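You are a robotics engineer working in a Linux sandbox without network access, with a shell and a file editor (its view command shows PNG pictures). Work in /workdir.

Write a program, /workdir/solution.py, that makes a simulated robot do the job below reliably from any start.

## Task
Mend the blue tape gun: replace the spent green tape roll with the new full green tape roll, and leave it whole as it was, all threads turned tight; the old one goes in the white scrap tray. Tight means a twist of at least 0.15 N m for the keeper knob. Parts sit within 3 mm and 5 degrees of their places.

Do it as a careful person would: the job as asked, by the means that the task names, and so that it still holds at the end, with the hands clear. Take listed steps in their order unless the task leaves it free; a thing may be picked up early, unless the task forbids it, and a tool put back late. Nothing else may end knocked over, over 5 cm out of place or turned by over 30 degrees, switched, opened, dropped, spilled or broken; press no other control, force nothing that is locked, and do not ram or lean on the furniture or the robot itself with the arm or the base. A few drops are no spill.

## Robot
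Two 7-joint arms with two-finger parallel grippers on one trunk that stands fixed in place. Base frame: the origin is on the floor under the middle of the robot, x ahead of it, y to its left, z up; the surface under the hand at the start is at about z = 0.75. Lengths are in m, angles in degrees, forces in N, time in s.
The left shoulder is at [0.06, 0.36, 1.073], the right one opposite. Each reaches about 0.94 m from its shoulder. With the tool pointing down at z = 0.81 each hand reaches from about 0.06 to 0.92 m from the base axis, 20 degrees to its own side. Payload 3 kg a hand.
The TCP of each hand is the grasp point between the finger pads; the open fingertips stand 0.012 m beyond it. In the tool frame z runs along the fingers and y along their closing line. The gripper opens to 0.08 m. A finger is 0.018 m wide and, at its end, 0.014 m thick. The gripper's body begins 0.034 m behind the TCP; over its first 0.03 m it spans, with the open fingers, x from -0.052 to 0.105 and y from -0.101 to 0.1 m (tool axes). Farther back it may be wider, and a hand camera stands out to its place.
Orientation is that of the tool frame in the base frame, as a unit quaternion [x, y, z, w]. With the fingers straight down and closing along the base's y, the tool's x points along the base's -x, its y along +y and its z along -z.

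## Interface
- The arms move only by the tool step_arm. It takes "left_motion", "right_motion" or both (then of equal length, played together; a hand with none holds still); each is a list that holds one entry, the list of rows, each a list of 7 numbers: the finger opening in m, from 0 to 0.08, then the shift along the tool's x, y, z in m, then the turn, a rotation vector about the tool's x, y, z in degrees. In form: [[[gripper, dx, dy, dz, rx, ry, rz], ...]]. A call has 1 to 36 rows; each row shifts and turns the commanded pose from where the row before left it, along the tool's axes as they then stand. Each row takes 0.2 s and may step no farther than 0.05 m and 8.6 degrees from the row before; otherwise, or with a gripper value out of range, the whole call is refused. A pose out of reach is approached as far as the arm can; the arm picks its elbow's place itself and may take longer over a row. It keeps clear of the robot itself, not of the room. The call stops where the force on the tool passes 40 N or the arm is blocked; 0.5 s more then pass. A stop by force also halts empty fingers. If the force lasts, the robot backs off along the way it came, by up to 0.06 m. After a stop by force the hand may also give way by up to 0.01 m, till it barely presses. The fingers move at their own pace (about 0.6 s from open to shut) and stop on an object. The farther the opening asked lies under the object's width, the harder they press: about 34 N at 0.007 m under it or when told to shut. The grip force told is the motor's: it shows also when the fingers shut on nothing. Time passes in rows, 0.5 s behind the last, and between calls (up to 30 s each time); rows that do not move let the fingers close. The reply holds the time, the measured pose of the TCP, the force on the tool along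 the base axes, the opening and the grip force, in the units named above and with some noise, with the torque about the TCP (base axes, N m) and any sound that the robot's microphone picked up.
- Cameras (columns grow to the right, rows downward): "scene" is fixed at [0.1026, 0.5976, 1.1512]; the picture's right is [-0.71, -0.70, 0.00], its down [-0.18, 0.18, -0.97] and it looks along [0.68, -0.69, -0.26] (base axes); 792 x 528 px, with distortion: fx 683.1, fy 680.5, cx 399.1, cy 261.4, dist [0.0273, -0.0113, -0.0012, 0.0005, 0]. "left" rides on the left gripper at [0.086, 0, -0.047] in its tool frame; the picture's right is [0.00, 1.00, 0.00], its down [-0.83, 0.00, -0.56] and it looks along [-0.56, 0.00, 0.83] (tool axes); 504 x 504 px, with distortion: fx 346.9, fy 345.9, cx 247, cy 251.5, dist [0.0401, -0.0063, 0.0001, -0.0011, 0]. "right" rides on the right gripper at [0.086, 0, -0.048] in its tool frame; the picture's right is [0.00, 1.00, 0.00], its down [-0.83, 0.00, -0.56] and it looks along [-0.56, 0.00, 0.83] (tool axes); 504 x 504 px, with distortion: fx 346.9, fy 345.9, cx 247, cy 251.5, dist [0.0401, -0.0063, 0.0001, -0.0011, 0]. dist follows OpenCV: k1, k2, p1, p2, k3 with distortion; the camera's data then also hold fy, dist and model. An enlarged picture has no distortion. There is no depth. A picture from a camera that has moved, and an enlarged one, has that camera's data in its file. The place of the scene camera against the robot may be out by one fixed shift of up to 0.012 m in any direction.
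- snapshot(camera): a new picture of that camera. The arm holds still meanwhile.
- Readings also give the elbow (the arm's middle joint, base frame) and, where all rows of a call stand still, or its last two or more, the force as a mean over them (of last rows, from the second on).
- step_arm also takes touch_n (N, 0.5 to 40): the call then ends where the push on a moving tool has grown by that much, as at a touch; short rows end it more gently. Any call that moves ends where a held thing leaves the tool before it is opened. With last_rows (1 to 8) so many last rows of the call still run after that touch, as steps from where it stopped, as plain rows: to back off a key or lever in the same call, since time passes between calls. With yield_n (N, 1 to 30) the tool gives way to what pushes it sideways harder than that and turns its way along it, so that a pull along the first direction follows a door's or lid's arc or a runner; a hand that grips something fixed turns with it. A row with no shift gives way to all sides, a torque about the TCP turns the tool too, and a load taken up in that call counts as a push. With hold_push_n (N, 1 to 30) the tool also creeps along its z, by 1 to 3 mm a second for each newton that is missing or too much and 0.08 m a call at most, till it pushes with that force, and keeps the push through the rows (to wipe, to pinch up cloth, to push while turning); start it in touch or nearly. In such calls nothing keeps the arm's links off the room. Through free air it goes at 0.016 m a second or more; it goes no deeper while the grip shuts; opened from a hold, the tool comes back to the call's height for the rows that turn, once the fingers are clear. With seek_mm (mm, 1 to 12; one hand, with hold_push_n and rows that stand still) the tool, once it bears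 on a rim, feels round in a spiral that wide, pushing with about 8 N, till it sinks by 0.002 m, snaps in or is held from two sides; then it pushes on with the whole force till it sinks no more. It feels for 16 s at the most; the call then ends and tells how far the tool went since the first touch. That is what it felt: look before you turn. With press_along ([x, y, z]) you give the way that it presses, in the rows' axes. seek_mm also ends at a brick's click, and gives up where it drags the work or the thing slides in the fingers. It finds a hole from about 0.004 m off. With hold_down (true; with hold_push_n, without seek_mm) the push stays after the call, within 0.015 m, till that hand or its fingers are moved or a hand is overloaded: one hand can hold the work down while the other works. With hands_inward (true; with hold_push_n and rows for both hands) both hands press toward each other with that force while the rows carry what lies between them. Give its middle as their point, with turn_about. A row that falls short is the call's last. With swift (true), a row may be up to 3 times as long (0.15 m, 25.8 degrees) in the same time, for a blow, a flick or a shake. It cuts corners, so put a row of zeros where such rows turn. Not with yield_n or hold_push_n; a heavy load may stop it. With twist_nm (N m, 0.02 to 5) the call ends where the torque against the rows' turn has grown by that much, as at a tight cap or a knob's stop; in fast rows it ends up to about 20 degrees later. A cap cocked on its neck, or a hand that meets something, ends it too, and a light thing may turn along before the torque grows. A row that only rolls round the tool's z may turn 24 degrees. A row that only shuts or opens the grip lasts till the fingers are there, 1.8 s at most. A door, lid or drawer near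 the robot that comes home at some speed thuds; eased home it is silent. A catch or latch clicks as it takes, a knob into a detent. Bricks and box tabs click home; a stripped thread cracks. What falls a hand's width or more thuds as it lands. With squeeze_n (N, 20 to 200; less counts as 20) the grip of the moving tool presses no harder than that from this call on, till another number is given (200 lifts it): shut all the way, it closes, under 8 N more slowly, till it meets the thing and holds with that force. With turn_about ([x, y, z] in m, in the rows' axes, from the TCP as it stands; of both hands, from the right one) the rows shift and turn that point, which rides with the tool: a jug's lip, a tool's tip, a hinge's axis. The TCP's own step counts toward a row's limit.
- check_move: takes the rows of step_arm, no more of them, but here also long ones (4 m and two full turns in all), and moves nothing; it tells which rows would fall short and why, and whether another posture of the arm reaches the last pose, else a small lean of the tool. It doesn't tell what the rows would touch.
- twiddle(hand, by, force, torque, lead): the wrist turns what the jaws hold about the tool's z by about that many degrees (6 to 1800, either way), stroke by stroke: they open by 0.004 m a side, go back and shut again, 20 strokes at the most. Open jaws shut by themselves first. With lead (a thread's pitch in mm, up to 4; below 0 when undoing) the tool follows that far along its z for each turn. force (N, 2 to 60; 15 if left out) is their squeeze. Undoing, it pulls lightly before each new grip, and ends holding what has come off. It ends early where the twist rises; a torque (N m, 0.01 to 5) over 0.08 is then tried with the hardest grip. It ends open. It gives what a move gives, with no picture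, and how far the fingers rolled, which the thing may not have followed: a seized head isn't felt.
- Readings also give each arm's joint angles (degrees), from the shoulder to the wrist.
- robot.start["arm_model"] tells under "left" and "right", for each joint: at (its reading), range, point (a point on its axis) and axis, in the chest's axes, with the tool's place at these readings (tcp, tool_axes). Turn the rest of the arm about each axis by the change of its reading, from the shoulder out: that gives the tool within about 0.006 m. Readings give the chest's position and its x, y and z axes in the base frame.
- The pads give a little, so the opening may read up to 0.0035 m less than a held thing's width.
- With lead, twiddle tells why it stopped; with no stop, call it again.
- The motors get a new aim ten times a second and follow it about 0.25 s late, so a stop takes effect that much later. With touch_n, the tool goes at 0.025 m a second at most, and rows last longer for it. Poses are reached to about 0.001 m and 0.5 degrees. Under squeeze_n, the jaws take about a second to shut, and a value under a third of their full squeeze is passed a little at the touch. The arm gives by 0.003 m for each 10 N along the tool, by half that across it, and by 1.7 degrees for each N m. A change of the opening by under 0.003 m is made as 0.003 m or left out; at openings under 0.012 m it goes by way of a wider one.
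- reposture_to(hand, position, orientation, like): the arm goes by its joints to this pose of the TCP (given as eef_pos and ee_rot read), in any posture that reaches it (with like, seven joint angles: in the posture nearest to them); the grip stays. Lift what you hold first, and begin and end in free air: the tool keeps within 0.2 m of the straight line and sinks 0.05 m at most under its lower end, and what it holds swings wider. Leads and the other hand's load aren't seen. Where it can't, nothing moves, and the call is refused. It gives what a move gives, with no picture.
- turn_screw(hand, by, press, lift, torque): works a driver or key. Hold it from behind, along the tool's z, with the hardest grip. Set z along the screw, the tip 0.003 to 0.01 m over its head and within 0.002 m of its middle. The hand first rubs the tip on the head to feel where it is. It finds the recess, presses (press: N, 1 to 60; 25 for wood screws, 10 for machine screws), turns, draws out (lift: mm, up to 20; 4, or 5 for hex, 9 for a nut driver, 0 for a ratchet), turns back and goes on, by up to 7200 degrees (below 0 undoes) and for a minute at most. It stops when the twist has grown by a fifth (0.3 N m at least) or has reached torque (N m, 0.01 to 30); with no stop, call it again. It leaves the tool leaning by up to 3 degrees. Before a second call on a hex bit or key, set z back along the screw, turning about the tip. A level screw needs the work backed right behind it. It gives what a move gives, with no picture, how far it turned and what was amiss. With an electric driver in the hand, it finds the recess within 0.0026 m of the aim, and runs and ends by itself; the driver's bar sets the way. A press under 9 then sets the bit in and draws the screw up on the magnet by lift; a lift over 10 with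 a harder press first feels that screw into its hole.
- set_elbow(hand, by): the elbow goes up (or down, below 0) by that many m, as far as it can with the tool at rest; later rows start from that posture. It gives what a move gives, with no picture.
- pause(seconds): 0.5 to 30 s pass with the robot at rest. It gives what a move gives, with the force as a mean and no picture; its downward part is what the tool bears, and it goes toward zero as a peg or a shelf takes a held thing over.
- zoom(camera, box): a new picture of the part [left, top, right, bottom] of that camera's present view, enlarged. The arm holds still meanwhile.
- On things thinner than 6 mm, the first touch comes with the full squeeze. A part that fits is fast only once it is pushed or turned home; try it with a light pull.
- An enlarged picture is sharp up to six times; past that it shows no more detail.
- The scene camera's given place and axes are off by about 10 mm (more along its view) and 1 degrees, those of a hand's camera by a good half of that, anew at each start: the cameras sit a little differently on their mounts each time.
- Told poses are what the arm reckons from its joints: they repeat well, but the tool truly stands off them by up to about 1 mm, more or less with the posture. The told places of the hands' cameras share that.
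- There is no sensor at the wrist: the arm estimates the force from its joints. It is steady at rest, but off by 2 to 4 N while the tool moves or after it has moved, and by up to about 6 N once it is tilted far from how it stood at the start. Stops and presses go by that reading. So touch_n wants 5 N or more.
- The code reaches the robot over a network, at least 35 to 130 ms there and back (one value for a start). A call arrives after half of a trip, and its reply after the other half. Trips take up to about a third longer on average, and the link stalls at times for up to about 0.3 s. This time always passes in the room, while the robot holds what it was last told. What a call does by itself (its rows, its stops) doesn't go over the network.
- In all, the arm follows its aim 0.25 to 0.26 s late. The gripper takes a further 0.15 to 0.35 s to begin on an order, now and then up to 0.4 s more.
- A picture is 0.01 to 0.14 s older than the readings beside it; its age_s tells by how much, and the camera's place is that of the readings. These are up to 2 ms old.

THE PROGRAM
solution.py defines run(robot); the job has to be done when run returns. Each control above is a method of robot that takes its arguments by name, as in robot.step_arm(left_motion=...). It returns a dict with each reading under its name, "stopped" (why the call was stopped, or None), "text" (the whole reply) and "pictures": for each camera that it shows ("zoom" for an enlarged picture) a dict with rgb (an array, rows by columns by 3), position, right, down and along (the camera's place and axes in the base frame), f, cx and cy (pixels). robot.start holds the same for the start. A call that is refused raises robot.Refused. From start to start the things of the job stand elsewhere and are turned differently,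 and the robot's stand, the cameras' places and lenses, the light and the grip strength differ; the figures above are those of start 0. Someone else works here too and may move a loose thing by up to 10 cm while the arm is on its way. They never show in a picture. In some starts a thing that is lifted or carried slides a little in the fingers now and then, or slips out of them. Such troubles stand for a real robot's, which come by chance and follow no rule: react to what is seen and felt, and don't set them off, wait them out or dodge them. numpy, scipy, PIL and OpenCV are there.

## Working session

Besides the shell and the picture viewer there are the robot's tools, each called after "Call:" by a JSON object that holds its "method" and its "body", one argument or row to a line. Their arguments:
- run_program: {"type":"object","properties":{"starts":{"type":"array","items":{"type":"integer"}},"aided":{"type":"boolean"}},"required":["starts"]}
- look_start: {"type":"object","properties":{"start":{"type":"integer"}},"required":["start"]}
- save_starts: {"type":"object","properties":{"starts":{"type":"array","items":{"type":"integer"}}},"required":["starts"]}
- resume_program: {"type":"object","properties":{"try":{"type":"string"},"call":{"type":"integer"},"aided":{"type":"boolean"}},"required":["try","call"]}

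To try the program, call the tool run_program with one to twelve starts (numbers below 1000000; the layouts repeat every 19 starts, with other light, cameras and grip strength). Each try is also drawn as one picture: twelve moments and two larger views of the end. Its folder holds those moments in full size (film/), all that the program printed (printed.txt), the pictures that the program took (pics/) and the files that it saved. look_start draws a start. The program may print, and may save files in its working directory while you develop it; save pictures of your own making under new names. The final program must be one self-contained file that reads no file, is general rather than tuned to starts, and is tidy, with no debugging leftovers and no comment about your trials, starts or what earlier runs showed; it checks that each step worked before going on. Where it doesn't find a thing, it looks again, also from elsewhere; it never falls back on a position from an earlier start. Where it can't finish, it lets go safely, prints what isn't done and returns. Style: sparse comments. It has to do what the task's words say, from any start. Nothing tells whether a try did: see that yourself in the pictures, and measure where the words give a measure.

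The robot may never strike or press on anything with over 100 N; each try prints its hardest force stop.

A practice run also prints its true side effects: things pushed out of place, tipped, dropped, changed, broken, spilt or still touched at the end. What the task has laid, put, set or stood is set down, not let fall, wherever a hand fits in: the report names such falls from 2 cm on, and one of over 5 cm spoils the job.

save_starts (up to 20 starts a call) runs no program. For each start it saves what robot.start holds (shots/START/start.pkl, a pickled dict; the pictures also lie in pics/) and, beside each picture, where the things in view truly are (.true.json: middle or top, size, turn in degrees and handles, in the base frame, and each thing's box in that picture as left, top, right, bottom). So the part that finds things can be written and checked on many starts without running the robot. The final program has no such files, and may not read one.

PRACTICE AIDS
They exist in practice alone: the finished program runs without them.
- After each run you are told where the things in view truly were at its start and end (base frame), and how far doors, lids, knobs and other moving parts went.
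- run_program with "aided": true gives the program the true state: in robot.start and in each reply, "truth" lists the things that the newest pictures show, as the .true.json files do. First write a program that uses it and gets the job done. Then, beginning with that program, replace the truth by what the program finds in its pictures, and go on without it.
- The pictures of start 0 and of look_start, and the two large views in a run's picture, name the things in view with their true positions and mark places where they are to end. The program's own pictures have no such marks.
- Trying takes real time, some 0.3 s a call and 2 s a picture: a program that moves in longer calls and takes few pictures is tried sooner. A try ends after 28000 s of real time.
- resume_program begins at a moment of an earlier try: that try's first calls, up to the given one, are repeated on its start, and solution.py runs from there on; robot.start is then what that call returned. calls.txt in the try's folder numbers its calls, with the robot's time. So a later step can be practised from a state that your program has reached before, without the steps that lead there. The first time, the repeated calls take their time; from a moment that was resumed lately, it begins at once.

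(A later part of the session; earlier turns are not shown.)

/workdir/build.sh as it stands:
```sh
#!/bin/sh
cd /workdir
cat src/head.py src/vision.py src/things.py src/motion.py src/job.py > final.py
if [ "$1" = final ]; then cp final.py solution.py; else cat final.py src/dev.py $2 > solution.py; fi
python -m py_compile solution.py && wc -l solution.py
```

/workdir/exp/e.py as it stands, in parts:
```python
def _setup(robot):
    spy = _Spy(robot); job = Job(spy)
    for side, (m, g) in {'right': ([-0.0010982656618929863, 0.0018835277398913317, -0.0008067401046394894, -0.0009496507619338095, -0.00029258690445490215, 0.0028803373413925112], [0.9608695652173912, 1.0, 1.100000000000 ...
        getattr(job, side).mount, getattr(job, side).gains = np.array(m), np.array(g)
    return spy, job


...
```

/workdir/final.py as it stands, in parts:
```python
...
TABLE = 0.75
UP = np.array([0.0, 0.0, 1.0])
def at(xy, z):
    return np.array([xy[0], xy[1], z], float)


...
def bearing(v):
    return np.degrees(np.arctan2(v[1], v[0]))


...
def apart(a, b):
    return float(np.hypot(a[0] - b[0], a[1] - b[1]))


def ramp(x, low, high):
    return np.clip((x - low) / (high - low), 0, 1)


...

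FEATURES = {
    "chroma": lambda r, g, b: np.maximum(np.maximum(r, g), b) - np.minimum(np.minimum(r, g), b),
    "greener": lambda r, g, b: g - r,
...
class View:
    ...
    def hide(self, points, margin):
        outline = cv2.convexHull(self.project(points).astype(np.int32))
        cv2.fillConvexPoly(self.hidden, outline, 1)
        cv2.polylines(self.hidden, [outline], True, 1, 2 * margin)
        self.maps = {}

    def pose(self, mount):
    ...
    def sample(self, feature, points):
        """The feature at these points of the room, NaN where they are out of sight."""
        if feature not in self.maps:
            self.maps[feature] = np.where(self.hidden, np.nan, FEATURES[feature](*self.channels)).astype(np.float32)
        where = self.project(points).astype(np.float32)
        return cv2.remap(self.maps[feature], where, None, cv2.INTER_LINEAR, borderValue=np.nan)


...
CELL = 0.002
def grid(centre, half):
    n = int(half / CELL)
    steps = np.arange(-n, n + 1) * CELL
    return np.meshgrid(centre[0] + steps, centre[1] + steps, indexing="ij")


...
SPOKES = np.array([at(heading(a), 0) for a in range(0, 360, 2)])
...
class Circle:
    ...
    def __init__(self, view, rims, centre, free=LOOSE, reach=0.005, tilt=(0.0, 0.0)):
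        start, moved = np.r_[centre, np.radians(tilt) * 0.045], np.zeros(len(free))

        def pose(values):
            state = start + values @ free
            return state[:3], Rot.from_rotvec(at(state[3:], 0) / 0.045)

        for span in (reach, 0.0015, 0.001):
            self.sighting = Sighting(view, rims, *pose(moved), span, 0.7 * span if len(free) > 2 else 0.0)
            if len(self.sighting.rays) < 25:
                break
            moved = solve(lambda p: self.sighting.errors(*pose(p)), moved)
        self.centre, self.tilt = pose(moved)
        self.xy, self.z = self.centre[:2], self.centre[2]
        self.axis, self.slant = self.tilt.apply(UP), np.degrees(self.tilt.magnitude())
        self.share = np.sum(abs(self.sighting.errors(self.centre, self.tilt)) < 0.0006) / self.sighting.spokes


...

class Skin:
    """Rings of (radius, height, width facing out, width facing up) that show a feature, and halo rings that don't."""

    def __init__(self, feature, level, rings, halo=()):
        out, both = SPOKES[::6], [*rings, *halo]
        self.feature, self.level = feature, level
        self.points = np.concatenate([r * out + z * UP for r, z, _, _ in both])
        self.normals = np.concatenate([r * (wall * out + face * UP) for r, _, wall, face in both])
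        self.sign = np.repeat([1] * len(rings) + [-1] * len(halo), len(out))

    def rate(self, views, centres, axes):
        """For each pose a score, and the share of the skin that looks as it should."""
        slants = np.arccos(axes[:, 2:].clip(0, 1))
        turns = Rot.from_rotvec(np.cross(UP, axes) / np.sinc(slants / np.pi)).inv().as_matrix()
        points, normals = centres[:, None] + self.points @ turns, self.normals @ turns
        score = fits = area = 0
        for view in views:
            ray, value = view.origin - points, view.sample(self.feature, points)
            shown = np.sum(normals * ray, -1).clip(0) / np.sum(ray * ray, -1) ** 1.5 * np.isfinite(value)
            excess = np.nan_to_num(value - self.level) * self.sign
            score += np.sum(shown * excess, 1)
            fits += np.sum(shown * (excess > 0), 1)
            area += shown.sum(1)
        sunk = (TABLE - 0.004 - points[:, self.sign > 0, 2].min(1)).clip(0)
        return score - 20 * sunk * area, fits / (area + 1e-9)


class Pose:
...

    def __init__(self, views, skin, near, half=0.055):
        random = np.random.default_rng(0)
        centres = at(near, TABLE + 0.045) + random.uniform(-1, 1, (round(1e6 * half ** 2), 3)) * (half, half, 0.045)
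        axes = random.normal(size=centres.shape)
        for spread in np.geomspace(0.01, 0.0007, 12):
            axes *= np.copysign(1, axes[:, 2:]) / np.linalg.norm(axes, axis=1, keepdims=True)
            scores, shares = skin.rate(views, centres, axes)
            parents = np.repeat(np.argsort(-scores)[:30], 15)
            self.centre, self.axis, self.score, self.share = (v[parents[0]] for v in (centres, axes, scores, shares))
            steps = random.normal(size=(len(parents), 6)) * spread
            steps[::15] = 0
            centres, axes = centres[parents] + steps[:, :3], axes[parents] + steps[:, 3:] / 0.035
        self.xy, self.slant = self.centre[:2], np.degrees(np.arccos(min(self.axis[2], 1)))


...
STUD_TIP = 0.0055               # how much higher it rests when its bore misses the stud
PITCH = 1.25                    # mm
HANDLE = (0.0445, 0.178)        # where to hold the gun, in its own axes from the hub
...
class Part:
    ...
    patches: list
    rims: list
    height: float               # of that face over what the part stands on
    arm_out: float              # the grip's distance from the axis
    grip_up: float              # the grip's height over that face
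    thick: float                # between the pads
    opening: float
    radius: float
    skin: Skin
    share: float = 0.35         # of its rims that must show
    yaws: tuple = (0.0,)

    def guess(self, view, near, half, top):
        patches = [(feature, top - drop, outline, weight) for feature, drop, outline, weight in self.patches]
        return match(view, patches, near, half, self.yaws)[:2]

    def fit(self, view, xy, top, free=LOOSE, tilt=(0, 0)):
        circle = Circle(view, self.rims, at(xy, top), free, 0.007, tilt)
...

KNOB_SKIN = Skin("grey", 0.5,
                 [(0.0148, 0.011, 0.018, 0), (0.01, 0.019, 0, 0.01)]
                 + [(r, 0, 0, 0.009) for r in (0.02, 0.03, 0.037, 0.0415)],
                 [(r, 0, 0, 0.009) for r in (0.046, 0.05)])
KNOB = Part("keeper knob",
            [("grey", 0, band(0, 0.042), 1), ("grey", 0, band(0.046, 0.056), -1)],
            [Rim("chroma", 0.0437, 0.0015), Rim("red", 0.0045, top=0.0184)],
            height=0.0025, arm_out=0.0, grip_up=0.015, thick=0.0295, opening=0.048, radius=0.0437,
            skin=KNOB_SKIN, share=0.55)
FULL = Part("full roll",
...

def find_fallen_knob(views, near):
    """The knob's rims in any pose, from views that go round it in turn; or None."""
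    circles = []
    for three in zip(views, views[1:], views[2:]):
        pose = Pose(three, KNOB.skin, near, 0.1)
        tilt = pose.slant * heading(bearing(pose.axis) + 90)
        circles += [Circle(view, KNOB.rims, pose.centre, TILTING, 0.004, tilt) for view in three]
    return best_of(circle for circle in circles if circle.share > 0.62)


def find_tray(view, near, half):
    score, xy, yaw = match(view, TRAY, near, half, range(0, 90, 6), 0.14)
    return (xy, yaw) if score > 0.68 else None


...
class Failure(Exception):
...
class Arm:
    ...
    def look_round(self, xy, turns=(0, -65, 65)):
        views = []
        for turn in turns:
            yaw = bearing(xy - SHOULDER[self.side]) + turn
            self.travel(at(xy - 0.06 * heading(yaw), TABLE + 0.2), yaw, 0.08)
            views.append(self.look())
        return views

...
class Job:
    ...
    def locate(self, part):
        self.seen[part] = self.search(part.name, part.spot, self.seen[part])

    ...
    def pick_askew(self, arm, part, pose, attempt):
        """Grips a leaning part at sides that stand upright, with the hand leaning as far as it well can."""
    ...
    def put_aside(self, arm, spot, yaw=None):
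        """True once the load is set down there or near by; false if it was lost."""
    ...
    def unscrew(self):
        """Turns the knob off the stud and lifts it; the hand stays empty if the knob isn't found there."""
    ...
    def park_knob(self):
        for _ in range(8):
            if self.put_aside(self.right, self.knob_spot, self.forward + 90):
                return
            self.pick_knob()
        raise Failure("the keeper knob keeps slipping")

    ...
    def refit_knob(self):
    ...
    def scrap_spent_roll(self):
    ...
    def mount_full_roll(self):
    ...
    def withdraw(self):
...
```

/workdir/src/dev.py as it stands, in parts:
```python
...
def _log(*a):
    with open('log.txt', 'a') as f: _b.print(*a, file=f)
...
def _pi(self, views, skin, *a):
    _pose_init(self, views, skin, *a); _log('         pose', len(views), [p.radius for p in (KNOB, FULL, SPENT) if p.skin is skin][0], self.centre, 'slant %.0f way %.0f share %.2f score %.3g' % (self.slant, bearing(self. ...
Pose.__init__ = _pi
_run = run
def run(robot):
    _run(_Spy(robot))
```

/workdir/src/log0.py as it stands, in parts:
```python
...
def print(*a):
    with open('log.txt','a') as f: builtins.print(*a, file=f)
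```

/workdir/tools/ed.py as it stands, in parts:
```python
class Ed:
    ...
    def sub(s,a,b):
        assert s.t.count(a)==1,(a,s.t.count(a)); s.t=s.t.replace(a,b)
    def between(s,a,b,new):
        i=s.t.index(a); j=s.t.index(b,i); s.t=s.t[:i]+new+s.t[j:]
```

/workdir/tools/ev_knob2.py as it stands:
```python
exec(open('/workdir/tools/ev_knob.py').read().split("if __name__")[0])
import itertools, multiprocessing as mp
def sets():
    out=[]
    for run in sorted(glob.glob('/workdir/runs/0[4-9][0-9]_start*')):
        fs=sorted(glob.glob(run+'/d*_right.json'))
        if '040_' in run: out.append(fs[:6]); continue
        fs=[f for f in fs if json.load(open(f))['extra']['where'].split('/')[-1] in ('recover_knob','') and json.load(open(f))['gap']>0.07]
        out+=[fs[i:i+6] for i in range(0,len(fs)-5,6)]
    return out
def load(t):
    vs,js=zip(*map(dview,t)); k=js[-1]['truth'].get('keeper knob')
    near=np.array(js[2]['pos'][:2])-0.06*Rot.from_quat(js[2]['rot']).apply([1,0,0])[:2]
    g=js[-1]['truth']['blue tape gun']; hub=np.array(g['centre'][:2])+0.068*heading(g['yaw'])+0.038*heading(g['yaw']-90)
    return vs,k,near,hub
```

```bash
cd /workdir && cat src/job.py
```

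```text
# ---------------------------------------------------------------- the job

TIGHT = 0.27                    # N m
SQUEEZE = 28                    # N; the pads slip on the knob before its thread is harmed
REST = {"left": at((0.48, 0.38), TABLE + 0.3), "right": at((0.42, -0.46), TABLE + 0.3)}
LOOKOUTS = [(0.54, -0.14), (0.54, 0.28), (0.5, -0.4), (0.32, -0.15), (0.32, 0.2), (0.7, -0.2), (0.7, 0.3), (0.5, 0.55)]
# Views for calibration: shift along the tool's y, height over the knob, turn against the gun.
SURVEY = [(0, 0.155, 0), (0.075, 0.13, 0), (-0.075, 0.13, 0), (0, 0.05, 0),
          (0, 0.085, 80), (0, 0.05, 160), (0, 0.155, 160)]


class Job:
    def __init__(self, robot):
        self.left, self.right = Arm(robot, "left"), Arm(robot, "right")
        self.hub, self.forward = None, None
        self.seen = {}          # where parts were last seen or put
        self.knob_spot, self.roll_spot = None, None
        self.steadied = False

    # ---- getting about and finding things

    def use(self, arm):
        """Gets the other hand out of the way, unless it is steadying the gun."""
        if arm is self.left:
            self.release_gun()
        other = self.right if arm is self.left else self.left
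        if not self.steadied and np.linalg.norm(other.aim - REST[other.side]) > 0.01:
            other.travel(REST[other.side], yaw=0.0)
        return arm

    def arm_for(self, xy):
        return self.use(self.right if self.right.distance(xy) < max(REACH, self.left.distance(xy)) else self.left)

    def search(self, name, finder, near=None):
        """Looks down where the thing should be, then from the lookouts all over the table."""
        if near is not None:
            arm = self.use(self.left if self.right.distance(near) > 0.85 or near[1] > 0.2 else self.right)
            arm.travel(at(near - (0.07, 0), TABLE + 0.25), yaw=0.0)
            found = finder(arm.look(), near, 0.16)
            if found is not None:
                return found
        self.release_gun()
        spots = np.array(LOOKOUTS) + (0.12, 0)
        for spot in spots if near is None else sorted(spots, key=lambda xy: apart(xy, near)):
            arm = self.use(self.left if spot[1] > 0 else self.right)
            arm.travel(at(spot - (0.12, 0), TABLE + 0.33), yaw=0.0)
            found = finder(arm.look(), spot, 0.3)
            if found is not None:
                return found
        raise Failure(f"the {name} is nowhere to be seen")

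    def locate(self, part):
        self.seen[part] = self.search(part.name, part.spot, self.seen[part])

    def locate_gun(self):
        near = None if self.hub is None else self.on_gun(0.03, 0.03)
        self.hub, self.forward = self.search("blue tape gun", find_gun, near)

    def on_gun(self, ahead, along):
        return self.hub + ahead * heading(self.forward) + along * heading(self.forward + 90)

    def find_room(self, wish):
        arm = self.use(self.right)
        for shift in ((-0.03, 0), (-0.08, -0.08), (-0.08, 0.08)):
            arm.travel(at(wish + shift, TABLE + 0.3), yaw=0.0)
            spot = free_spot(arm.look(), wish, 0.08)
            if spot is not None:
                return spot
        raise Failure("there is no free place on the table")

    def sight_hub(self, finder):
        """Fits what is on the hub from right above it, and takes that as the hub's place."""
        for _ in range(4):
            self.use(self.right).travel(at(self.hub, CLEAR_Z - 0.01), self.forward + 90, KNOB.opening)
            circle = finder(self.right.look())
            if circle is None:
                before = self.hub
                self.release_gun()
                self.locate_gun()
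                if apart(before, self.hub) < 0.006:
                    return None
                continue
            moved, self.hub = apart(circle.xy, self.hub), circle.xy
            if moved < 0.006:
                return circle
        return None

    def sight(self, part, top, free=LOOSE):
        return self.sight_hub(lambda view: part.find(view, self.hub, 0.02, top, free))

    def survey(self):
        """Finds the gun, and learns the right camera's true seat from views of the knob."""
        for _ in range(4):
            self.locate_gun()
            circles = []
            for shift, up, turn in SURVEY:
                yaw = self.forward + turn
                self.use(self.right).travel(at(self.hub + shift * heading(yaw + 90), DISC_Z + up), yaw, 0.08)
                knob = KNOB.find_uncalibrated(self.right.look(), self.hub, DISC_Z)
                if knob is not None:
                    circles.append(knob)
                    self.hub = knob.xy
            if len(circles) >= len(SURVEY) - 2 and self.right.learn_mount(circles, DISC_Z):
                return
        raise Failure("the keeper knob can't be made out on the gun")

    # ---- steadying the gun

    def steady_gun(self):
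        """The left fingers close loosely round the handle, so that the gun can't turn with the knob."""
        arm = self.left
        for _ in range(3):
            if self.steadied:
                return
            self.locate_gun()
            self.right.travel(at(self.on_gun(-0.05, -0.05), TABLE + 0.2))
            # The wrist leans away from the hub to leave room for the right hand.
            spot, away = self.on_gun(*HANDLE), heading(self.forward + 180)
            lean = arm.lean_for(spot) + max(0, 11 - arm.lean_for(spot) @ away) * away
            arm.travel(at(spot, HANDLE_Z + 0.06), self.forward - 90, 0.08, lean)
            if arm.lower(HANDLE_Z + 0.002, touch=8):
                arm.jaws(0.0, squeeze_n=20)
                self.steadied = 0.034 < arm.gap < 0.05
            arm.jaws(arm.gap + 0.003 if self.steadied else 0.08, squeeze_n=200)
            if not self.steadied:
                arm.rise()
        if not self.steadied:
            raise Failure("the gun's handle can't be held")

    def release_gun(self):
        if self.steadied:
            self.steadied = False
            self.left.jaws(0.08)
            self.left.travel(REST["left"], yaw=0.0)

    # ---- picking up and putting down

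    def clear_yaw(self, arm, xy, usual):
        """Beside the gun, the yaw that turns the gripper's short side to it."""
        tall = min((self.on_gun(*place) for place in TALL), key=lambda place: apart(place, xy))
        return arm.yaw_for(xy, bearing(tall - xy), 150) if 0.06 < apart(tall, xy) < 0.15 else usual

    def pick(self, arm, part, xy, top=None, yaw=None):
        """Closes in on the part by sight, grips it (a roll by its wall) and lifts it."""
        top = TABLE + part.height if top is None else top
        side, low = 1 if arm is self.left else -1, False
        self.use(arm)
        for _ in range(8):
            if not low:
                turn = self.clear_yaw(arm, xy, bearing(xy - SHOULDER[arm.side]) - 90 * side if yaw is None else yaw)
            outward = -side * part.arm_out * heading(turn + 90)
            arm.travel(at(xy + outward, top + part.grip_up + (0.04 if low else 0.11)), turn, part.opening)
            found = part.find_askew(arm.look(), xy, 0.02 if low else 0.12, top)
            if found is None:
                if not low:
                    return False
                low = False
                continue
            moved, xy = apart(found.xy, xy), found.xy
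            self.seen[part] = xy
            if arm.mount.any() and abs(found.z - top) > 0.004:
                top = max(found.z, TABLE + part.height)
            if low and moved < 0.003:
                break
            low = moved < (0.01 if low else 0.02)
        else:
            return False
        goal = top + part.grip_up
        if arm.move(at(xy + outward, arm.aim[2])) and (arm.lower(goal) or arm.pos[2] < goal + 0.007):
            arm.jaws(0.0)
            if arm.holds(part):
                arm.load, arm.offset = part, np.array([0, side * part.arm_out, arm.pos[2] - top])
                arm.rise()
                return self.still_holds(arm)
            arm.jaws(part.opening)
        arm.rise()
        return False

    def pick_askew(self, arm, part, pose, attempt):
        """Grips a leaning part at sides that stand upright, with the hand leaning as far as it well can."""
        most = 35 if attempt % 4 < 2 else 15
        way, slant = bearing(pose.axis), min(pose.slant - 4, most, 200 * max(arm.distance(pose.xy) - 0.36, 0.06))
        yaw = arm.yaw_for(pose.xy, way, 155)
        across = attitude(yaw, pose.slant * heading(way + 90)).apply([0, 1, 0])
        side = np.sign(across[:2] @ (pose.xy - self.on_gun(0.06, 0.03))) * (-1) ** attempt
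        grip = pose.centre + (part.height / 2 + part.grip_up - 0.002) * pose.axis + side * part.arm_out * across
        if arm.grab(grip, yaw, slant * heading(way + 90), part.thick):
            arm.load = part
            arm.offset = np.array([0, -side * part.arm_out, part.grip_up + 0.0004 * (pose.slant - slant - 10)])

    def still_holds(self, arm):
        if arm.load and not arm.holds(arm.load):
            self.let_go(arm)
        return arm.load is not None

    def let_go(self, arm):
        self.seen[arm.load] = (arm.pos + arm.rot.apply(arm.offset))[:2]
        arm.jaws(arm.load.thick + 0.016)
        arm.load = None
        arm.rise()

    def carry(self, arm, xy, yaw=None):
        """Brings the load's axis over xy; false if the load was lost on the way."""
        yaw = arm.yaw_for(xy, arm.yaw, 130) if yaw is None else yaw
        for _ in range(3):
            if not self.still_holds(arm):
                return False
            if arm.travel(at(xy - attitude(yaw, (0, 0)).apply(arm.offset)[:2], CLEAR_Z), yaw):
                return self.still_holds(arm)
        raise Failure(f"the way with the {arm.load.name} is blocked")

    def set_down(self, arm, floor=TABLE):
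        """Lowers the load and lets go once it stands; false if it is lost or finds no floor at that height."""
        standing = floor + arm.load.height + arm.offset[2]
        arm.move(at(arm.aim, standing + 0.03), speed=0.12)
        for touch in (5, 8, 8):
            if not self.still_holds(arm):
                return False
            arm.lower(standing - 0.012, touch)
            if arm.pos[2] < standing + 0.004:
                break
        if not standing - 0.009 < arm.pos[2] < max(standing, floor + arm.load.height + arm.load.grip_up) + 0.018:
            arm.rise()
            return False
        self.let_go(arm)
        return True

    def put_aside(self, arm, spot, yaw=None):
        """True once the load is set down there or near by; false if it was lost."""
        for shift in ((0, 0), (-0.06, 0), (-0.06, 0.08)):
            if not self.carry(arm, spot + shift, yaw):
                return False
            if self.set_down(arm):
                return True
        raise Failure("there is no room to put a part down")

    def sits_square(self, arm, limit=3):
        """Measures the load in the fingers anew; true if it is still upright."""
        held = arm.inspect()
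        if held is not None:
            arm.offset = arm.rot.inv().apply(held.centre - arm.pos)
        return held is not None and held.slant < limit

    # ---- the knob

    def grip_knob(self):
        """Puts the open fingers round the knob where it sits on the stud, and tells its height."""
        for _ in range(4):
            knob = self.sight(KNOB, DISC_Z + THREAD / 2)
            if knob is None:
                return None
            self.steady_gun()
            self.right.untwist()
            if apart(self.right.aim, knob.xy) < 0.007:
                self.right.move(at(knob.xy, knob.z + KNOB.grip_up + 0.025))
                if self.right.lower(knob.z + KNOB.grip_up):
                    return knob.z
                self.release_gun()
        return None

    def unscrew(self):
        """Turns the knob off the stud and lifts it; the hand stays empty if the knob isn't found there."""
        arm, stalls, last = self.right, 0, -np.inf
        while stalls < 4:
            height = self.grip_knob()
            self.seen[KNOB] = self.hub
            if height is None:
                return
            stalls, last = stalls + int(height < last + 0.0004), max(height, last)
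            if "come off" in arm.twiddle(-1800, min(20 + 20 * stalls, 60)):
                arm.jaws(0.0)
                arm.load, arm.offset = KNOB, np.array([0, 0, KNOB.grip_up])
                arm.rise()
                return
        raise Failure("the keeper knob doesn't come off")

    def recover_knob(self, attempt):
        """Looks round where the knob was lost and, unless it lies flat on the table, lays it at its spot."""
        arm, near = self.right, self.seen[KNOB]
        self.release_gun()
        views = arm.look_round(near, range(-110, 170, 55))
        knob = find_fallen_knob(views, near)
        if knob is None:
            # The dark hub may have passed for the knob.
            for view in views:
                view.hide(at(self.hub, ROLL_Z) + 0.036 * SPOKES, 1)
            knob = find_fallen_knob(views, near)
        if knob is None:
            return self.locate(KNOB)
        self.seen[KNOB] = knob.xy
        if knob.slant < 4 and apart(knob.xy, self.hub) < 0.006:
            self.unscrew()
        elif knob.z > TABLE + 0.007:
            self.pick_askew(arm, KNOB, knob, attempt)
        self.put_aside(arm, self.knob_spot, self.forward + 90)

    def pick_knob(self):
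        for attempt in range(8):
            if self.pick(self.right, KNOB, self.seen[KNOB], yaw=self.forward + 90):
                return
            self.recover_knob(attempt)
        raise Failure("the keeper knob can't be picked up")

    def park_knob(self):
        for _ in range(8):
            if self.put_aside(self.right, self.knob_spot, self.forward + 90):
                return
            self.pick_knob()
        raise Failure("the keeper knob keeps slipping")

    def remove_knob(self):
        self.knob_spot = self.find_room(self.on_gun(-0.21, -0.04))
        self.steady_gun()
        self.unscrew()
        self.park_knob()

    def set_on_stud(self):
        """Lowers the held knob on to the stud as far as the thread; false if it doesn't get there."""
        arm = self.right
        if not (self.carry(arm, self.on_gun(-0.1, -0.02), self.forward + 90) and self.sits_square(arm)
                and self.carry(arm, self.hub)):
            return False
        # A first touch beside the bore finds the stud's tip, however far the knob has slid in the fingers.
        over, tip = arm.aim[:2], DISC_Z + THREAD + STUD_TIP + arm.offset[2]
        arm.move(at(over + 0.006 * heading(arm.yaw + 90), tip + 0.015), speed=0.12)
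        if not arm.lower(tip - 0.008):
            tip = arm.pos[2]
            arm.move(at(arm.aim, tip + 0.003))
            arm.move(at(over, tip + 0.003))
            arm.lower(tip - 2 * STUD_TIP)
            if arm.pos[2] > tip - STUD_TIP + 0.002:
                arm.play([[arm.grip, 0, 0, 0, 0, 0, 0]] * 5, hold_push_n=8, seek_mm=5)
            if abs(tip - STUD_TIP - arm.pos[2]) < 0.002 and arm.holds(KNOB):
                arm.offset[2] = arm.pos[2] - DISC_Z - THREAD
                return True
        arm.move(yaw=arm.yaw + 25)      # frees the thread, should it have caught
        arm.rise()
        return False

    def snug(self):
        """Short strokes till the twist rises, and rises again at once in the next stroke."""
        arm, rose, tight = self.right, False, False
        for _ in range(12):
            arm.move(yaw=self.forward + 120)
            arm.jaws(0.0, squeeze_n=SQUEEZE)
            if not arm.holds(KNOB):
                break
            turned = arm.twist(60, TIGHT)
            tight, rose = rose and turned is not None and turned < 30, turned is not None
            if tight:
                arm.move(yaw=arm.yaw - 6)
                break
            arm.jaws(0.042)
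        arm.jaws(KNOB.opening, squeeze_n=200)
        return tight

    def tighten(self):
        """Screws the knob down; true if the twist rose with the knob at its old height."""
        arm, stalls, last = self.right, 0, np.inf
        if apart(arm.offset, (0, 0)) > 0.0015 or arm.offset[2] > KNOB.grip_up + 0.003:
            self.let_go(arm)
        while stalls < 3:
            height = DISC_Z + THREAD if arm.load else self.grip_knob()
            if height is None:
                break
            stalls, last = stalls + int(height > last - 0.0003), min(height, last)
            arm.load, to_go = None, 360e3 * (height - DISC_Z) / PITCH
            if to_go > 400:
                arm.twiddle(min(to_go - 280, 1800), 20, torque=TIGHT)
            elif self.snug():
                knob = self.sight(KNOB, DISC_Z)
                return knob is not None and knob.z < DISC_Z + 0.0015
        return False

    def refit_knob(self):
        for attempt in range(10):
            self.steady_gun()
            if self.sight(FULL, ROLL_Z) is None:
                raise Failure("the full roll isn't on the hub")
            if not self.pick(self.right, KNOB, self.seen[KNOB], yaw=self.forward + 90):
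                self.recover_knob(attempt)
                continue
            if self.set_on_stud():
                if self.tighten():
                    return
                self.unscrew()
            self.park_knob()
        raise Failure("the keeper knob doesn't go on")

    # ---- the rolls

    def study(self, roll):
        """Finds a roll and tells how it lies, from three views round it."""
        other, near = SPENT if roll is FULL else FULL, self.seen[roll]
        for _ in range(4):
            xy = self.search(roll.name, lambda *where: find_roll(*where, roll, self.seen[other]), near)
            arm = self.arm_for(xy)
            views = arm.look_round(xy)
            if not arm.mount.any():
                circles = [roll.find_uncalibrated(view, xy, TABLE + WIDTH) for view in views]
                if all(circle and circle.share > 0.6 for circle in circles) and arm.learn_mount(circles, TABLE + WIDTH):
                    for view in views:
                        view.seat(arm.mount)
            pose, rival = (Pose(views, kind.skin, xy) for kind in (roll, other))
            if rival.score > 1.03 * pose.score and rival.share > 0.45:
                self.seen[other] = rival.xy
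            elif pose.share > 0.45:
                self.seen[roll] = pose.xy
                return pose
            else:
                near = None
        raise Failure(f"the {roll.name} can't be made out")

    def tip_over(self, arm, roll, pose):
        """Takes a roll that lies on its side by its faces, and tips it on to one of them at the free spot."""
        way, out = bearing(pose.axis), bearing(self.roll_spot - SHOULDER[arm.side])
        yaw, lean = wrap(way + 90, arm.yaw_for(pose.xy, 0, 0), 180), (pose.slant - 85) * heading(way + 90)
        if arm.grab(pose.centre + attitude(yaw, lean).apply([0, 0, 0.009 - roll.radius]), yaw, lean, WIDTH):
            arm.move(at(arm.aim, TABLE + 0.2), speed=0.1)
            yaw = wrap(out + 90, arm.yaw_for(self.roll_spot, yaw, 60), 180)
            arm.travel(at(self.roll_spot, TABLE + 0.2), yaw, lean=42 * heading(out + 90))
            self.seen[roll] = arm.aim[:2]
            if arm.gap > 0.03:
                arm.move(at(arm.aim, TABLE + 0.13), speed=0.12)
                arm.lower(TABLE + 0.06)
            arm.jaws(0.08)
            arm.move(arm.aim + arm.rot.apply([0, 0, -0.04]), speed=0.06)
            arm.rise()

    def stand_up(self, roll):
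        """Finds a roll and sees to it that it stands on its face where the right hand reaches it."""
        self.release_gun()
        for attempt in range(8):
            pose = self.study(roll)
            arm, top = self.arm_for(pose.xy), pose.centre[2] + WIDTH / 2
            if pose.slant > 62:
                self.tip_over(arm, roll, pose)
            elif pose.slant > 10:
                self.pick_askew(arm, roll, pose, attempt)
            elif top > TABLE + WIDTH + 0.011:
                self.pick(arm, roll, pose.xy, top)
            elif self.right.distance(pose.xy) > REACH:
                self.pick(arm, roll, pose.xy)
            else:
                return
            if self.put_aside(arm, self.roll_spot) and pose.slant < 10:
                return
        raise Failure(f"the {roll.name} can't be stood up")

    def scrap_spent_roll(self):
        arm, yaw = self.right, self.forward + 90
        self.roll_spot = self.find_room(self.on_gun(-0.21, 0.11))
        tray, turn = self.search("scrap tray", find_tray, self.on_gun(-0.04, -0.22))
        self.sight(SPENT, ROLL_Z)
        self.seen.update({SPENT: self.hub, FULL: self.on_gun(0.08, 0.38)})
        self.pick(arm, SPENT, self.hub, ROLL_Z, yaw)
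        for _ in range(8):
            if self.carry(arm, tray + 0.03 * heading(yaw), yaw) and tray_stands(arm.look(), tray, turn):
                self.sits_square(arm)
                if self.carry(arm, tray + 0.008 * heading(yaw - 90)):
                    self.set_down(arm, TRAY_Z)
            self.put_aside(arm, self.roll_spot)
            self.stand_up(SPENT)
            tray, turn = self.search("scrap tray", find_tray, tray)
            if apart(self.seen[SPENT], tray) < 0.05:
                return
            self.pick(arm, SPENT, self.seen[SPENT], yaw=yaw)
        raise Failure("the spent roll doesn't get into the tray")

    def seat_roll(self):
        """Presses the roll on the hub home with shut fingers, if need be; true once it sits flat on the flange."""
        arm = self.right
        for _ in range(4):
            roll = self.sight(FULL, ROLL_Z, TILTING)
            if roll is None:
                return False
            if roll.z < ROLL_Z + 0.0015 and roll.slant < 2:
                return True
            high = bearing(-roll.tilt.apply(UP)[:2]) if roll.slant > 1 else self.forward + 180
            arm.travel(at(roll.xy + 0.045 * heading(high), roll.z + 0.035), wrap(high, self.forward + 90, 180), 0.0)
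            arm.lower(ROLL_Z + 0.008, touch=20)
            arm.rise()
        return False

    def slide_on_hub(self):
        """Lowers the held roll over the hub and lets go; false if it doesn't get down."""
        arm = self.right
        if not (self.carry(arm, self.hub, self.forward + 90) and self.sits_square(arm) and self.carry(arm, self.hub)):
            return False
        flange = find_flange(arm.look(), self.hub, 0.22)
        if flange is None or apart(flange.xy, self.hub) > 0.004:
            return False
        seated = ROLL_Z + arm.offset[2]
        arm.move(at(arm.aim, seated + WIDTH + 0.004), speed=0.06)
        arm.lower(seated - 0.004, touch=15)
        if seated - 0.0035 < arm.pos[2] < seated + 0.015:
            self.let_go(arm)
            return True
        arm.rise()
        return False

    def mount_full_roll(self):
        arm = self.right
        for _ in range(8):
            self.stand_up(FULL)
            if self.sight_hub(lambda view: find_flange(view, self.hub, 0.4)) is None:
                raise Failure("the hub isn't free")
            if self.pick(arm, FULL, self.seen[FULL]):
                self.slide_on_hub()
                if not self.put_aside(arm, self.roll_spot) and self.seat_roll():
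                    return
        raise Failure("the full roll doesn't get on to the hub")

    def withdraw(self):
        for arm in (self.right, self.left):
            if arm.load:
                try:
                    self.put_aside(arm, self.knob_spot if arm.load is KNOB else self.roll_spot)
                except Failure:
                    arm.lower(TABLE + 0.01)
                    self.let_go(arm)
        self.right.travel(REST["right"], yaw=0.0)
        self.release_gun()
        self.left.travel(REST["left"], yaw=0.0)


def run(robot):
    job = Job(robot)
    steps = [("find the blue tape gun", job.survey),
             ("take the keeper knob off", job.remove_knob),
             ("put the spent roll in the scrap tray", job.scrap_spent_roll),
             ("put the full roll on the hub", job.mount_full_roll),
             ("screw the keeper knob on tight", job.refit_knob)]
    try:
        while steps:
            steps[0][1]()
            steps.pop(0)
    except (Failure, robot.Refused) as trouble:
        print(f"Stopped: {trouble}. Not done: {'; '.join(name for name, _ in steps)}.")
    finally:
        job.withdraw()
```

```bash
cd /workdir && cat tools/ed.py && cat exp/s121.py && cat exp/e.py && cat exp/dropk.py && cat tools/lg.sh && cat tools/state.py
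```

```text
class Ed:
    def __init__(s, f): s.f='/workdir/src/'+f+'.py'; s.t=open(s.f).read()
    def __enter__(s): return s
    def __exit__(s, e, *a):
        if e is None: open(s.f,'w').write(s.t)
    def sub(s,a,b):
        assert s.t.count(a)==1,(a,s.t.count(a)); s.t=s.t.replace(a,b)
    def between(s,a,b,new):
        i=s.t.index(a); j=s.t.index(b,i); s.t=s.t[:i]+new+s.t[j:]

def _setup(robot):
    spy = _Spy(robot); job = Job(spy)
    for side, (m, g) in {'right': ([0.0054819017361040605, -0.00038489883378571625, 0.0035592774859651744, -0.005130069417130525, -0.006165719870064616, 0.007981317223890975], [0.9868292682926829, 1.0, 1.011111111111111]), 'left': ([0.0, 0.0, 0.0, 0.0, 0.0, 0.0], [0.9123333333333333, 1.0, 1.1407407407407408])}.items():
        getattr(job, side).mount, getattr(job, side).gains = np.array(m), np.array(g)
    return spy, job


def _setup(robot):
    spy = _Spy(robot); job = Job(spy)
    for side, (m, g) in {'right': ([-0.0010982656618929863, 0.0018835277398913317, -0.0008067401046394894, -0.0009496507619338095, -0.00029258690445490215, 0.0028803373413925112], [0.9608695652173912, 1.0, 1.1000000000000003]), 'left': ([-0.005987282897792261, 0.004388722342717921, 0.003376502760491779, -0.004633006577694515, -0.006009526239362997, -0.0021882756929873276], [0.8783333333333333, 1.0, 1.06])}.items():
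        getattr(job, side).mount, getattr(job, side).gains = np.array(m), np.array(g)
    return spy, job


def _truth_knob(spy, views):
    k = spy.truth['keeper knob']; best = None
    tilt = k['tilt']; c = np.array(k['centre'])
    if tilt > 90: return None
    for way in range(0, 360, 15) if tilt > 4 else [0]:
        ax = at(np.sin(np.radians(tilt)) * heading(way), np.cos(np.radians(tilt)))
        vs = sorted(views, key=lambda v: -(v.origin - c) @ ax)[:2]
        for v in vs:
            ci = Circle.__new__(Circle); _circle_init(ci, v, KNOB.rims, c - 0.008 * ax, TILTING, 0.003, tilt * heading(way + 90))
            if abs(ci.slant - tilt) < 6 and np.linalg.norm(ci.centre + 0.008 * ci.axis - c) < 0.006 and (best is None or ci.share > best.share): best = ci
    return best
def _views(job, near):
    return job.right.look_round(near, range(-110, 170, 55))
Job.views_of_knob = _views
def drops(robot, DROPS, hub, forward, full=False):
    spy, job = _setup(robot); R = job.right
    R.load, R.offset, R.grip = KNOB, np.array([0, 0, KNOB.grip_up]), 0.0
    job.hub, job.forward, job.steadied = np.array(hub), forward, True
    job.knob_spot = job.on_gun(-0.21, -0.04)
    R.rise(); job.release_gun(); roll = 'full green tape roll' if full else 'spent green tape roll'
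    for way, s in DROPS:
        job.carry(R, job.hub + s * heading(way), job.forward + 90)
        job.let_go(R); spy.pause(seconds=1.0)
        near = job.seen[KNOB]
        for attempt in range(5):
            n0 = spy.n
            views = _views(job, near)
            k = spy.truth['keeper knob']; ci = _truth_knob(spy, views)
            _log('=== DROP', way, s, 'attempt', attempt, 'calls', n0, spy.n, 'near', near, 'truth', k['centre'], k['tilt'], None if ci is None else (ci.centre, round(ci.slant), round(bearing(ci.axis)), round(ci.share, 2)), 'hub', spy.truth[roll]['centre'])
            if ci is None: return
            near = job.seen[KNOB] = ci.xy
            if ci.z > TABLE + 0.007:
                job.pick_askew(R, KNOB, ci, attempt)
                if not job.put_aside(R, job.knob_spot, job.forward + 90): continue
            if job.pick(R, KNOB, job.seen[KNOB], yaw=job.forward + 90): break
        else: return
        job.hub = np.array(spy.truth[roll]['centre'][:2])
def run(robot):
    drops(robot, [(-70, 0.055), (0, 0.01), (-120, 0.008), (130, 0.05), (180, 0.004), (90, 0.008), (-90, 0.012), (45, 0.04), (-135, 0.05), (100, 0.06), (-45, 0.05), (180, 0.015)], [0.5955, -0.0978], 0)

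def _truth_knob(spy, views):
    k = spy.truth['keeper knob']; best = None
    tilt = k['tilt']; c = np.array(k['centre'])
    if tilt > 90: return None
    for way in range(0, 360, 15) if tilt > 4 else [0]:
        ax = at(np.sin(np.radians(tilt)) * heading(way), np.cos(np.radians(tilt)))
        vs = sorted(views, key=lambda v: -(v.origin - c) @ ax)[:2]
        for v in vs:
            ci = Circle.__new__(Circle); _circle_init(ci, v, KNOB.rims, c - 0.008 * ax, TILTING, 0.003, tilt * heading(way + 90))
            if abs(ci.slant - tilt) < 6 and np.linalg.norm(ci.centre + 0.008 * ci.axis - c) < 0.006 and (best is None or ci.share > best.share): best = ci
    return best
def _views(job, near):
    return job.right.look_round(near, range(-110, 170, 55))
Job.views_of_knob = _views
def drops(robot, DROPS, hub, forward, full=False):
    spy, job = _setup(robot); R = job.right
    R.load, R.offset, R.grip = KNOB, np.array([0, 0, KNOB.grip_up]), 0.0
    job.hub, job.forward, job.steadied = np.array(hub), forward, True
    job.knob_spot = job.on_gun(-0.21, -0.04)
    R.rise(); job.release_gun(); roll = 'full green tape roll' if full else 'spent green tape roll'
    for way, s in DROPS:
        job.carry(R, job.hub + s * heading(way), job.forward + 90)
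        job.let_go(R); spy.pause(seconds=1.0)
        near = job.seen[KNOB]
        for attempt in range(5):
            n0 = spy.n
            views = _views(job, near)
            k = spy.truth['keeper knob']; ci = _truth_knob(spy, views)
            _log('=== DROP', way, s, 'attempt', attempt, 'calls', n0, spy.n, 'near', near, 'truth', k['centre'], k['tilt'], None if ci is None else (ci.centre, round(ci.slant), round(bearing(ci.axis)), round(ci.share, 2)), 'hub', spy.truth[roll]['centre'])
            if ci is None: return
            near = job.seen[KNOB] = ci.xy
            if ci.z > TABLE + 0.007:
                job.pick_askew(R, KNOB, ci, attempt)
                if not job.put_aside(R, job.knob_spot, job.forward + 90): continue
            if job.pick(R, KNOB, job.seen[KNOB], yaw=job.forward + 90): break
        else: return
        job.hub = np.array(spy.truth[roll]['centre'][:2])
#!/bin/bash
# lg.sh run from to
grep -v match /workdir/runs/$1/log.txt | awk -v a=$2 -v b=$3 '/^ *[0-9]+ /{n=$1} n>=a && n<=b' | sed -E 's/; the commanded pose[^]]*\]/]/; s/Mz [-0-9.]* //; s/stopped in row/row/; s/the force on the tool changed by as much as was asked/touch/; s/\[[a-z_]+\/([a-z_\/]+)\]/[\1]/; s/ +/ /g' | cut -c1-${4:-230}
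import sys, json, glob
run=sys.argv[1]; out={}
for f in sorted(glob.glob(f'/workdir/runs/{run}/d*.json')):
    j=json.load(open(f)); out[j['side']]=(j['extra']['mount'],j['extra']['gains'])
print(f'''
def _setup(robot):
    spy = _Spy(robot); job = Job(spy)
    for side, (m, g) in {out!r}.items():
        getattr(job, side).mount, getattr(job, side).gains = np.array(m), np.array(g)
    return spy, job
''')
```

```bash
cd /workdir && python - <<'EOF'
import sys; sys.path.insert(0,'tools')
from ed import Ed
with Ed('vision') as e:
    e.sub('''FEATURES = {
''','''RING = cv2.circle(np.zeros((21, 21), np.uint8), (10, 10), 10, 1)


def pits(r, g, b):
    """Small dark spots with grey all round them."""
    light = cv2.GaussianBlur(r + g + b, (0, 0), 1.2) + 10
    grey = cv2.filter2D(FEATURES["grey"](r, g, b), -1, RING / RING.sum())
    return ramp(cv2.erode(light, RING) / light, 1.0, 2.0) * ramp(grey, 0.4, 0.8)


def edges(*channels):
    slopes = np.array([np.gradient(cv2.GaussianBlur(np.log(c + 10), (0, 0), 1.0)) for c in channels])
    return cv2.GaussianBlur(ramp(np.sqrt(np.sum(slopes ** 2, (0, 1))), 0.03, 0.12), (0, 0), 1.0)


FEATURES = {
    "pit": pits,
    "edge": edges,
''')
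    e.sub('''        cv2.polylines(self.hidden, [outline], True, 1, 2 * margin)
        self.maps = {}
''','''        cv2.polylines(self.hidden, [outline], True, 1, 2 * margin)
''')
    e.sub('''        self.axis, self.slant = self.tilt.apply(UP), np.degrees(self.tilt.magnitude())
''','''        self.slant = np.degrees(self.tilt.magnitude())
''')
    e.between('class Skin:','    def rate(','''class Skin:
    """Rings of (radius, height, width facing out, width facing up) that show a feature above some level."""

    def __init__(self, feature, level, rings):
        out = SPOKES[::6]
        self.feature, self.level = feature, level
        self.points = np.concatenate([r * out + z * UP for r, z, _, _ in rings])
        self.normals = np.concatenate([r * (wall * out + face * UP) for r, _, wall, face in rings])

''')
    e.sub('np.nan_to_num(value - self.level) * self.sign','np.nan_to_num(value - self.level)')
    e.sub('points[:, self.sign > 0, 2].min(1)','points[..., 2].min(1)')
    e.sub('''    def __init__(self, views, skin, near, half=0.055):
        random = np.random.default_rng(0)
        centres = at(near, TABLE + 0.045) + random.uniform(-1, 1, (round(1e6 * half ** 2), 3)) * (half, half, 0.045)
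''','''    def __init__(self, views, skin, near):
        random = np.random.default_rng(0)
        centres = at(near, TABLE + 0.045) + random.uniform(-1, 1, (3025, 3)) * (0.055, 0.055, 0.045)
''')
with Ed('things') as e:
    e.sub('''PITCH = 1.25 ''','''BOSS = 0.0184                   # how far its grip stands over the disc
PITCH = 1.25 ''')
    e.between('KNOB_SKIN = Skin','KNOB = Part','')
    e.sub('top=0.0184)]','top=BOSS)]')
    e.sub('''radius=0.0437,
            skin=KNOB_SKIN, share=0.55)''','''radius=0.0437, share=0.55)''')
    e.sub('    skin: Skin\n','    skin: Skin = None\n')
    e.between('def find_fallen_knob','def find_tray','''class FallenKnob:
    """The knob in any pose, from views all round it: they agree on the mouth of its bore, then on its rim."""

    def __init__(self, views, near):
        x, y = grid(near, 0.14)
        cells = np.concatenate([np.dstack([x, y, np.full_like(x, TABLE + z)]) for z in np.arange(0.01, 0.1, CELL)])
        seen = np.nan_to_num([view.sample("pit", cells) for view in views]).reshape(len(views), -1)
        cells, votes = cells.reshape(-1, 3), seen.sum(0) - seen.max(0)
        close = np.linalg.norm(cells - cells[votes.argmax()], axis=1) < 0.012
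        mouth = np.average(cells[close], 0, (votes[close] - 0.7 * votes.max()).clip(1e-9))
        tilts = [(a, b, 0) for a in range(-84, 85, 3) for b in range(-84, 85, 3) if np.hypot(a, b) < 85]
        turns = Rot.from_rotvec(tilts, degrees=True).inv().as_matrix()
        scores = []
        for depth in (BOSS, 0):
            rim = mouth + (KNOB.radius * SPOKES[::4] - depth * UP) @ turns
            scores.append(np.sort([np.nan_to_num(view.sample("edge", rim)).mean(1) for view in views], 0)[-3:].mean(0))
        flipped, best = np.unravel_index(np.argmax(scores), np.shape(scores))
        self.found, self.flipped = votes.max() > 0.6 and np.max(scores) > 0.7, bool(flipped)
        self.axis, self.slant = turns[best][2], np.linalg.norm(tilts[best])
        self.centre = mouth if flipped else mouth - BOSS * self.axis
        self.xy, self.z = self.centre[:2], self.centre[2]


''')
with Ed('job') as e:
    e.between('        views = arm.look_round(near, range(-110, 170, 55))','        self.put_aside(arm, self.knob_spot, self.forward + 90)','''        knob = FallenKnob(arm.look_round(near, range(-110, 170, 55)), near)
        if not knob.found:
            return self.locate(KNOB)
        self.seen[KNOB] = knob.xy
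        if knob.flipped:
            raise Failure("the keeper knob has fallen on its back")
        if knob.slant < 7 and apart(knob.xy, self.hub) < 0.007:
            self.unscrew()
        elif knob.z > TABLE + 0.007:
            self.pick_askew(arm, KNOB, knob, attempt)
''')
EOF
cat > tools/ev_knob3.py <<'EOF'
exec(open('/workdir/tools/ev_knob2.py').read())
if __name__=='__main__':
    for t in sets():
        vs,k,near,hub=load(t); t0=time.time(); f=FallenKnob(vs,near)
        print(t[0][14:], 'truth',k['centre'],k['tilt'],'|',f.found,f.flipped,f.centre+(-1 if f.flipped else 1)*0.008*f.axis,round(f.slant),round(bearing(f.axis)),round(time.time()-t0,1))
EOF
python tools/ev_knob3.py
```

```text
040_start121/d006_right.json truth [0.639, -0.274, 0.79] 50 | True False [ 0.639 -0.274  0.791] 49 -76 0.5
041_start121/d008_right.json truth [0.642, -0.273, 0.789] 50 | True False [ 0.643 -0.273  0.79 ] 51 -62 0.4
043_start116/d009_right.json truth [0.619, -0.156, 0.794] 64 | True False [ 0.619 -0.155  0.795] 63 -59 0.4
043_start116/d046_right.json truth [0.632, -0.081, 0.823] 19 | True False [ 0.63  -0.08   0.823] 18 9 0.4
043_start116/d082_right.json truth [0.587, -0.176, 0.789] 50 | True False [ 0.586 -0.174  0.79 ] 51 -118 0.5
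043_start116/d102_right.json truth [0.608, -0.186, 0.788] 45 | True False [ 0.607 -0.184  0.787] 44 -118 0.4
043_start116/d138_right.json truth [0.55, -0.023, 0.76] 180 | True True [ 0.549 -0.022  0.763] 0 0 0.4
```

```bash
cd /workdir && sed -i '/^_pose_init/,/^Pose.__init__/{s/for p in (KNOB, FULL, SPENT)/for p in (FULL, SPENT)/}' src/dev.py && python - <<'EOF'
s=open('/workdir/src/dev.py').read()
s=s.replace("_run = run\n","""_fk_init = FallenKnob.__init__
def _fi(self, *a):
    _fk_init(self, *a); _log('         fallen', self.found, self.flipped, self.centre, 'slant %.0f way %.0f' % (self.slant, bearing(self.axis)))
FallenKnob.__init__ = _fi
_run = run
""")
open('/workdir/src/dev.py','w').write(s)
EOF
cat exp/s121.py > exp/e.py; cat >> exp/e.py <<'EOF'
def run(robot):
    spy, job = _setup(robot)
    job.hub, job.forward, job.steadied = np.array([0.615, -0.205]), 0.0, True
    job.seen[KNOB] = job.hub; job.knob_spot = np.array([0.4, -0.245])
    try:
        job.park_knob(); job.scrap_spent_roll(); job.mount_full_roll(); job.refit_knob()
    finally:
        job.withdraw()
EOF
./build.sh dev exp/e.py; tools/lg.sh 035_start121 40 48
```

```text
1302 solution.py
 40 r step t=193.2 [ 0.6173 -0.2025 0.8751] F [-0.2 0.5 -0.1] gap 0.0484 0.0 J-11,24,27,121,-17,39,-64 [unscrew/grip_knob/sight/sight_hub]
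 41 look right [unscrew/grip_knob/sight/sight_hub] B[.654 -.135 .792]0@-90 F[.762 .246 .774]0 K[.617 -.203 .828]0@-151 S[.617 -.203 .788]0 W[.566 -.391 .767]0
 circle chroma [ 0.6168 -0.2036 0.8207] share 0.87 slant 0.0
 42 r step t=194.2 [ 0.6167 -0.2037 0.8604] F [ 1.1 -1. 1.1] gap 0.0484 0.0 J-11,26,26,121,-19,37,-63 [unscrew/grip_knob]
 43 r step t=195.9 [ 0.6167 -0.2043 0.8352] F [0.4 0. 1.1] gap 0.0484 0.1 J-10,29,25,120,-21,35,-62 {'touch_n': 6} [unscrew/grip_knob]
 44 r twid t=231.1 [ 0.6147 -0.2049 0.8415] F [ 1.2 -0.7 0.1] gap 0.0296 20.8 J-33,38,49,119,-43,43,-197 {'by': -1800, 'force': 20, 'lead': -1.25} ['fingers rolled: -510.0', 'strokes: 4', 'stopped: it has come off its thread and i
 45 r step t=232.3 [ 0.6148 -0.2049 0.8415] F [ 1.1 -0.7 0. ] gap 0.0296 21.3 J-33,38,49,119,-43,43,-197 [unscrew]
 46 r step t=233.9 [ 0.6148 -0.2051 0.8849] F [ 0.6 -0.1 0.2] gap 0.0 14.4 J-37,34,54,120,-38,46,-200 ['row 6 (right hand): the held thing left the tool] [unscrew]
 47 r step t=235.6 [ 0.6148 -0.2052 0.885 ] F [ 0.7 -0.1 -0.1] gap 0.0452 0.1 J-37,34,55,120,-38,46,-200 [put_aside/carry/still_holds/let_go]
 48 r step t=240.4 [ 0.6156 -0.2051 0.8776] F [ 1.5 -2. 0.6] gap 0.0484 0.0 J-12,23,27,121,-17,39,-64 [pick_knob/pick]
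```

Call:
{"method": "resume_program", "body": {
  "try": "035_start121",
  "call": 47,
  "aided": true
}}

```text
start 121: the program ran to its end; ended at 788 s after 243 calls; force stops 0; side effects: none; picture: runs/044_start121/film.png
truly, at the start (base frame, m): blue tape gun middle [0.655, -0.132, 0.792], turned -89.0 degrees; full green tape roll middle [0.762, 0.246, 0.774], turned 145.0 degrees; keeper knob middle [0.618, -0.2, 0.822], turned -89.0 degrees; spent green tape roll middle [0.618, -0.2, 0.787], turned -89.0 degrees; white scrap tray top [0.566, -0.391, 0.754], turned -75.0 degrees; white scrap tray middle [0.566, -0.391, 0.767], turned -75.0 degrees; ball of used tape middle [0.582, 0.175, 0.762], turned -40.0 degrees; ball of used tape middle [0.528, 0.085, 0.762], turned 10.0 degrees; ball of used tape middle [0.502, 0.235, 0.762], turned -90.0 degrees; empty tape core middle [0.538, 0.34, 0.774], turned -50.0 degrees; marker pen middle [0.515, -0.03, 0.759], turned -86.0 degrees; tape middle [0.843, -0.326, 0.774], turned to 0.0 degrees (shut 0.0, open 75.0); tape middle [0.845, -0.338, 0.774], turned to 0.0 degrees (shut 0.0, open 75.0); tape middle [0.844, -0.313, 0.774], turned to 0.0 degrees (shut 0.0, open 75.0); tape middle [0.857, -0.292, 0.774], turned to 0.0 degrees (shut 0.0, open 75.0); tape middle [0.867, -0.284, 0.774], turned to 0.0 degrees (shut 0.0, open 75.0)
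truly, at the end (base frame, m): blue tape gun middle [0.653, -0.14, 0.792], turned -93.0 degrees; full green tape roll middle [0.612, -0.205, 0.787], turned 100.0 degrees; keeper knob middle [0.612, -0.205, 0.822], turned 123.0 degrees; spent green tape roll middle [0.57, -0.394, 0.778], turned -93.0 degrees; empty tape core middle [0.538, 0.34, 0.774], turned -50.0 degrees; ball of used tape middle [0.502, 0.235, 0.762], turned -90.0 degrees; white scrap tray middle [0.565, -0.394, 0.767], turned -76.0 degrees; half used brown tape roll middle [0.547, 0.595, 0.774], turned -90.0 degrees; ball of used tape middle [0.582, 0.175, 0.762], turned -40.0 degrees; ball of used tape middle [0.528, 0.085, 0.762], turned 10.0 degrees
truly, parts that move: tape turns from 0 (shut) to 75 (open) degrees: 0 at the start, 0 to 0 on the way, 0 at the end; tape turns from 0 (shut) to 75 (open) degrees: 0 at the start, 0 to 0 on the way, 0 at the end; tape turns from 0 (shut) to 75 (open) degrees: 0 at the start, 0 to 0 on the way, 0 at the end; tape turns from 0 (shut) to 75 (open) degrees: 0 at the start, 0 to 0 on the way, 0 at the end; tape turns from 0 (shut) to 75 (open) degrees: 0 at the start, 0 to 0 on the way, 0 at the end; tape gun brake nut turns from 0 (shut) to 180 (open) degrees: 0 at the start, 0 to 0 on the way, 0 at the end; tape gun hub turns from 0 (shut) to 360 (open) degrees: -0 at the start, -0 to -0 on the way, -0 at the end; tape gun guide turns from 0 (shut) to 45 (open) degrees: -0 at the start, -0 to -0 on the way, -0 at the end
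```

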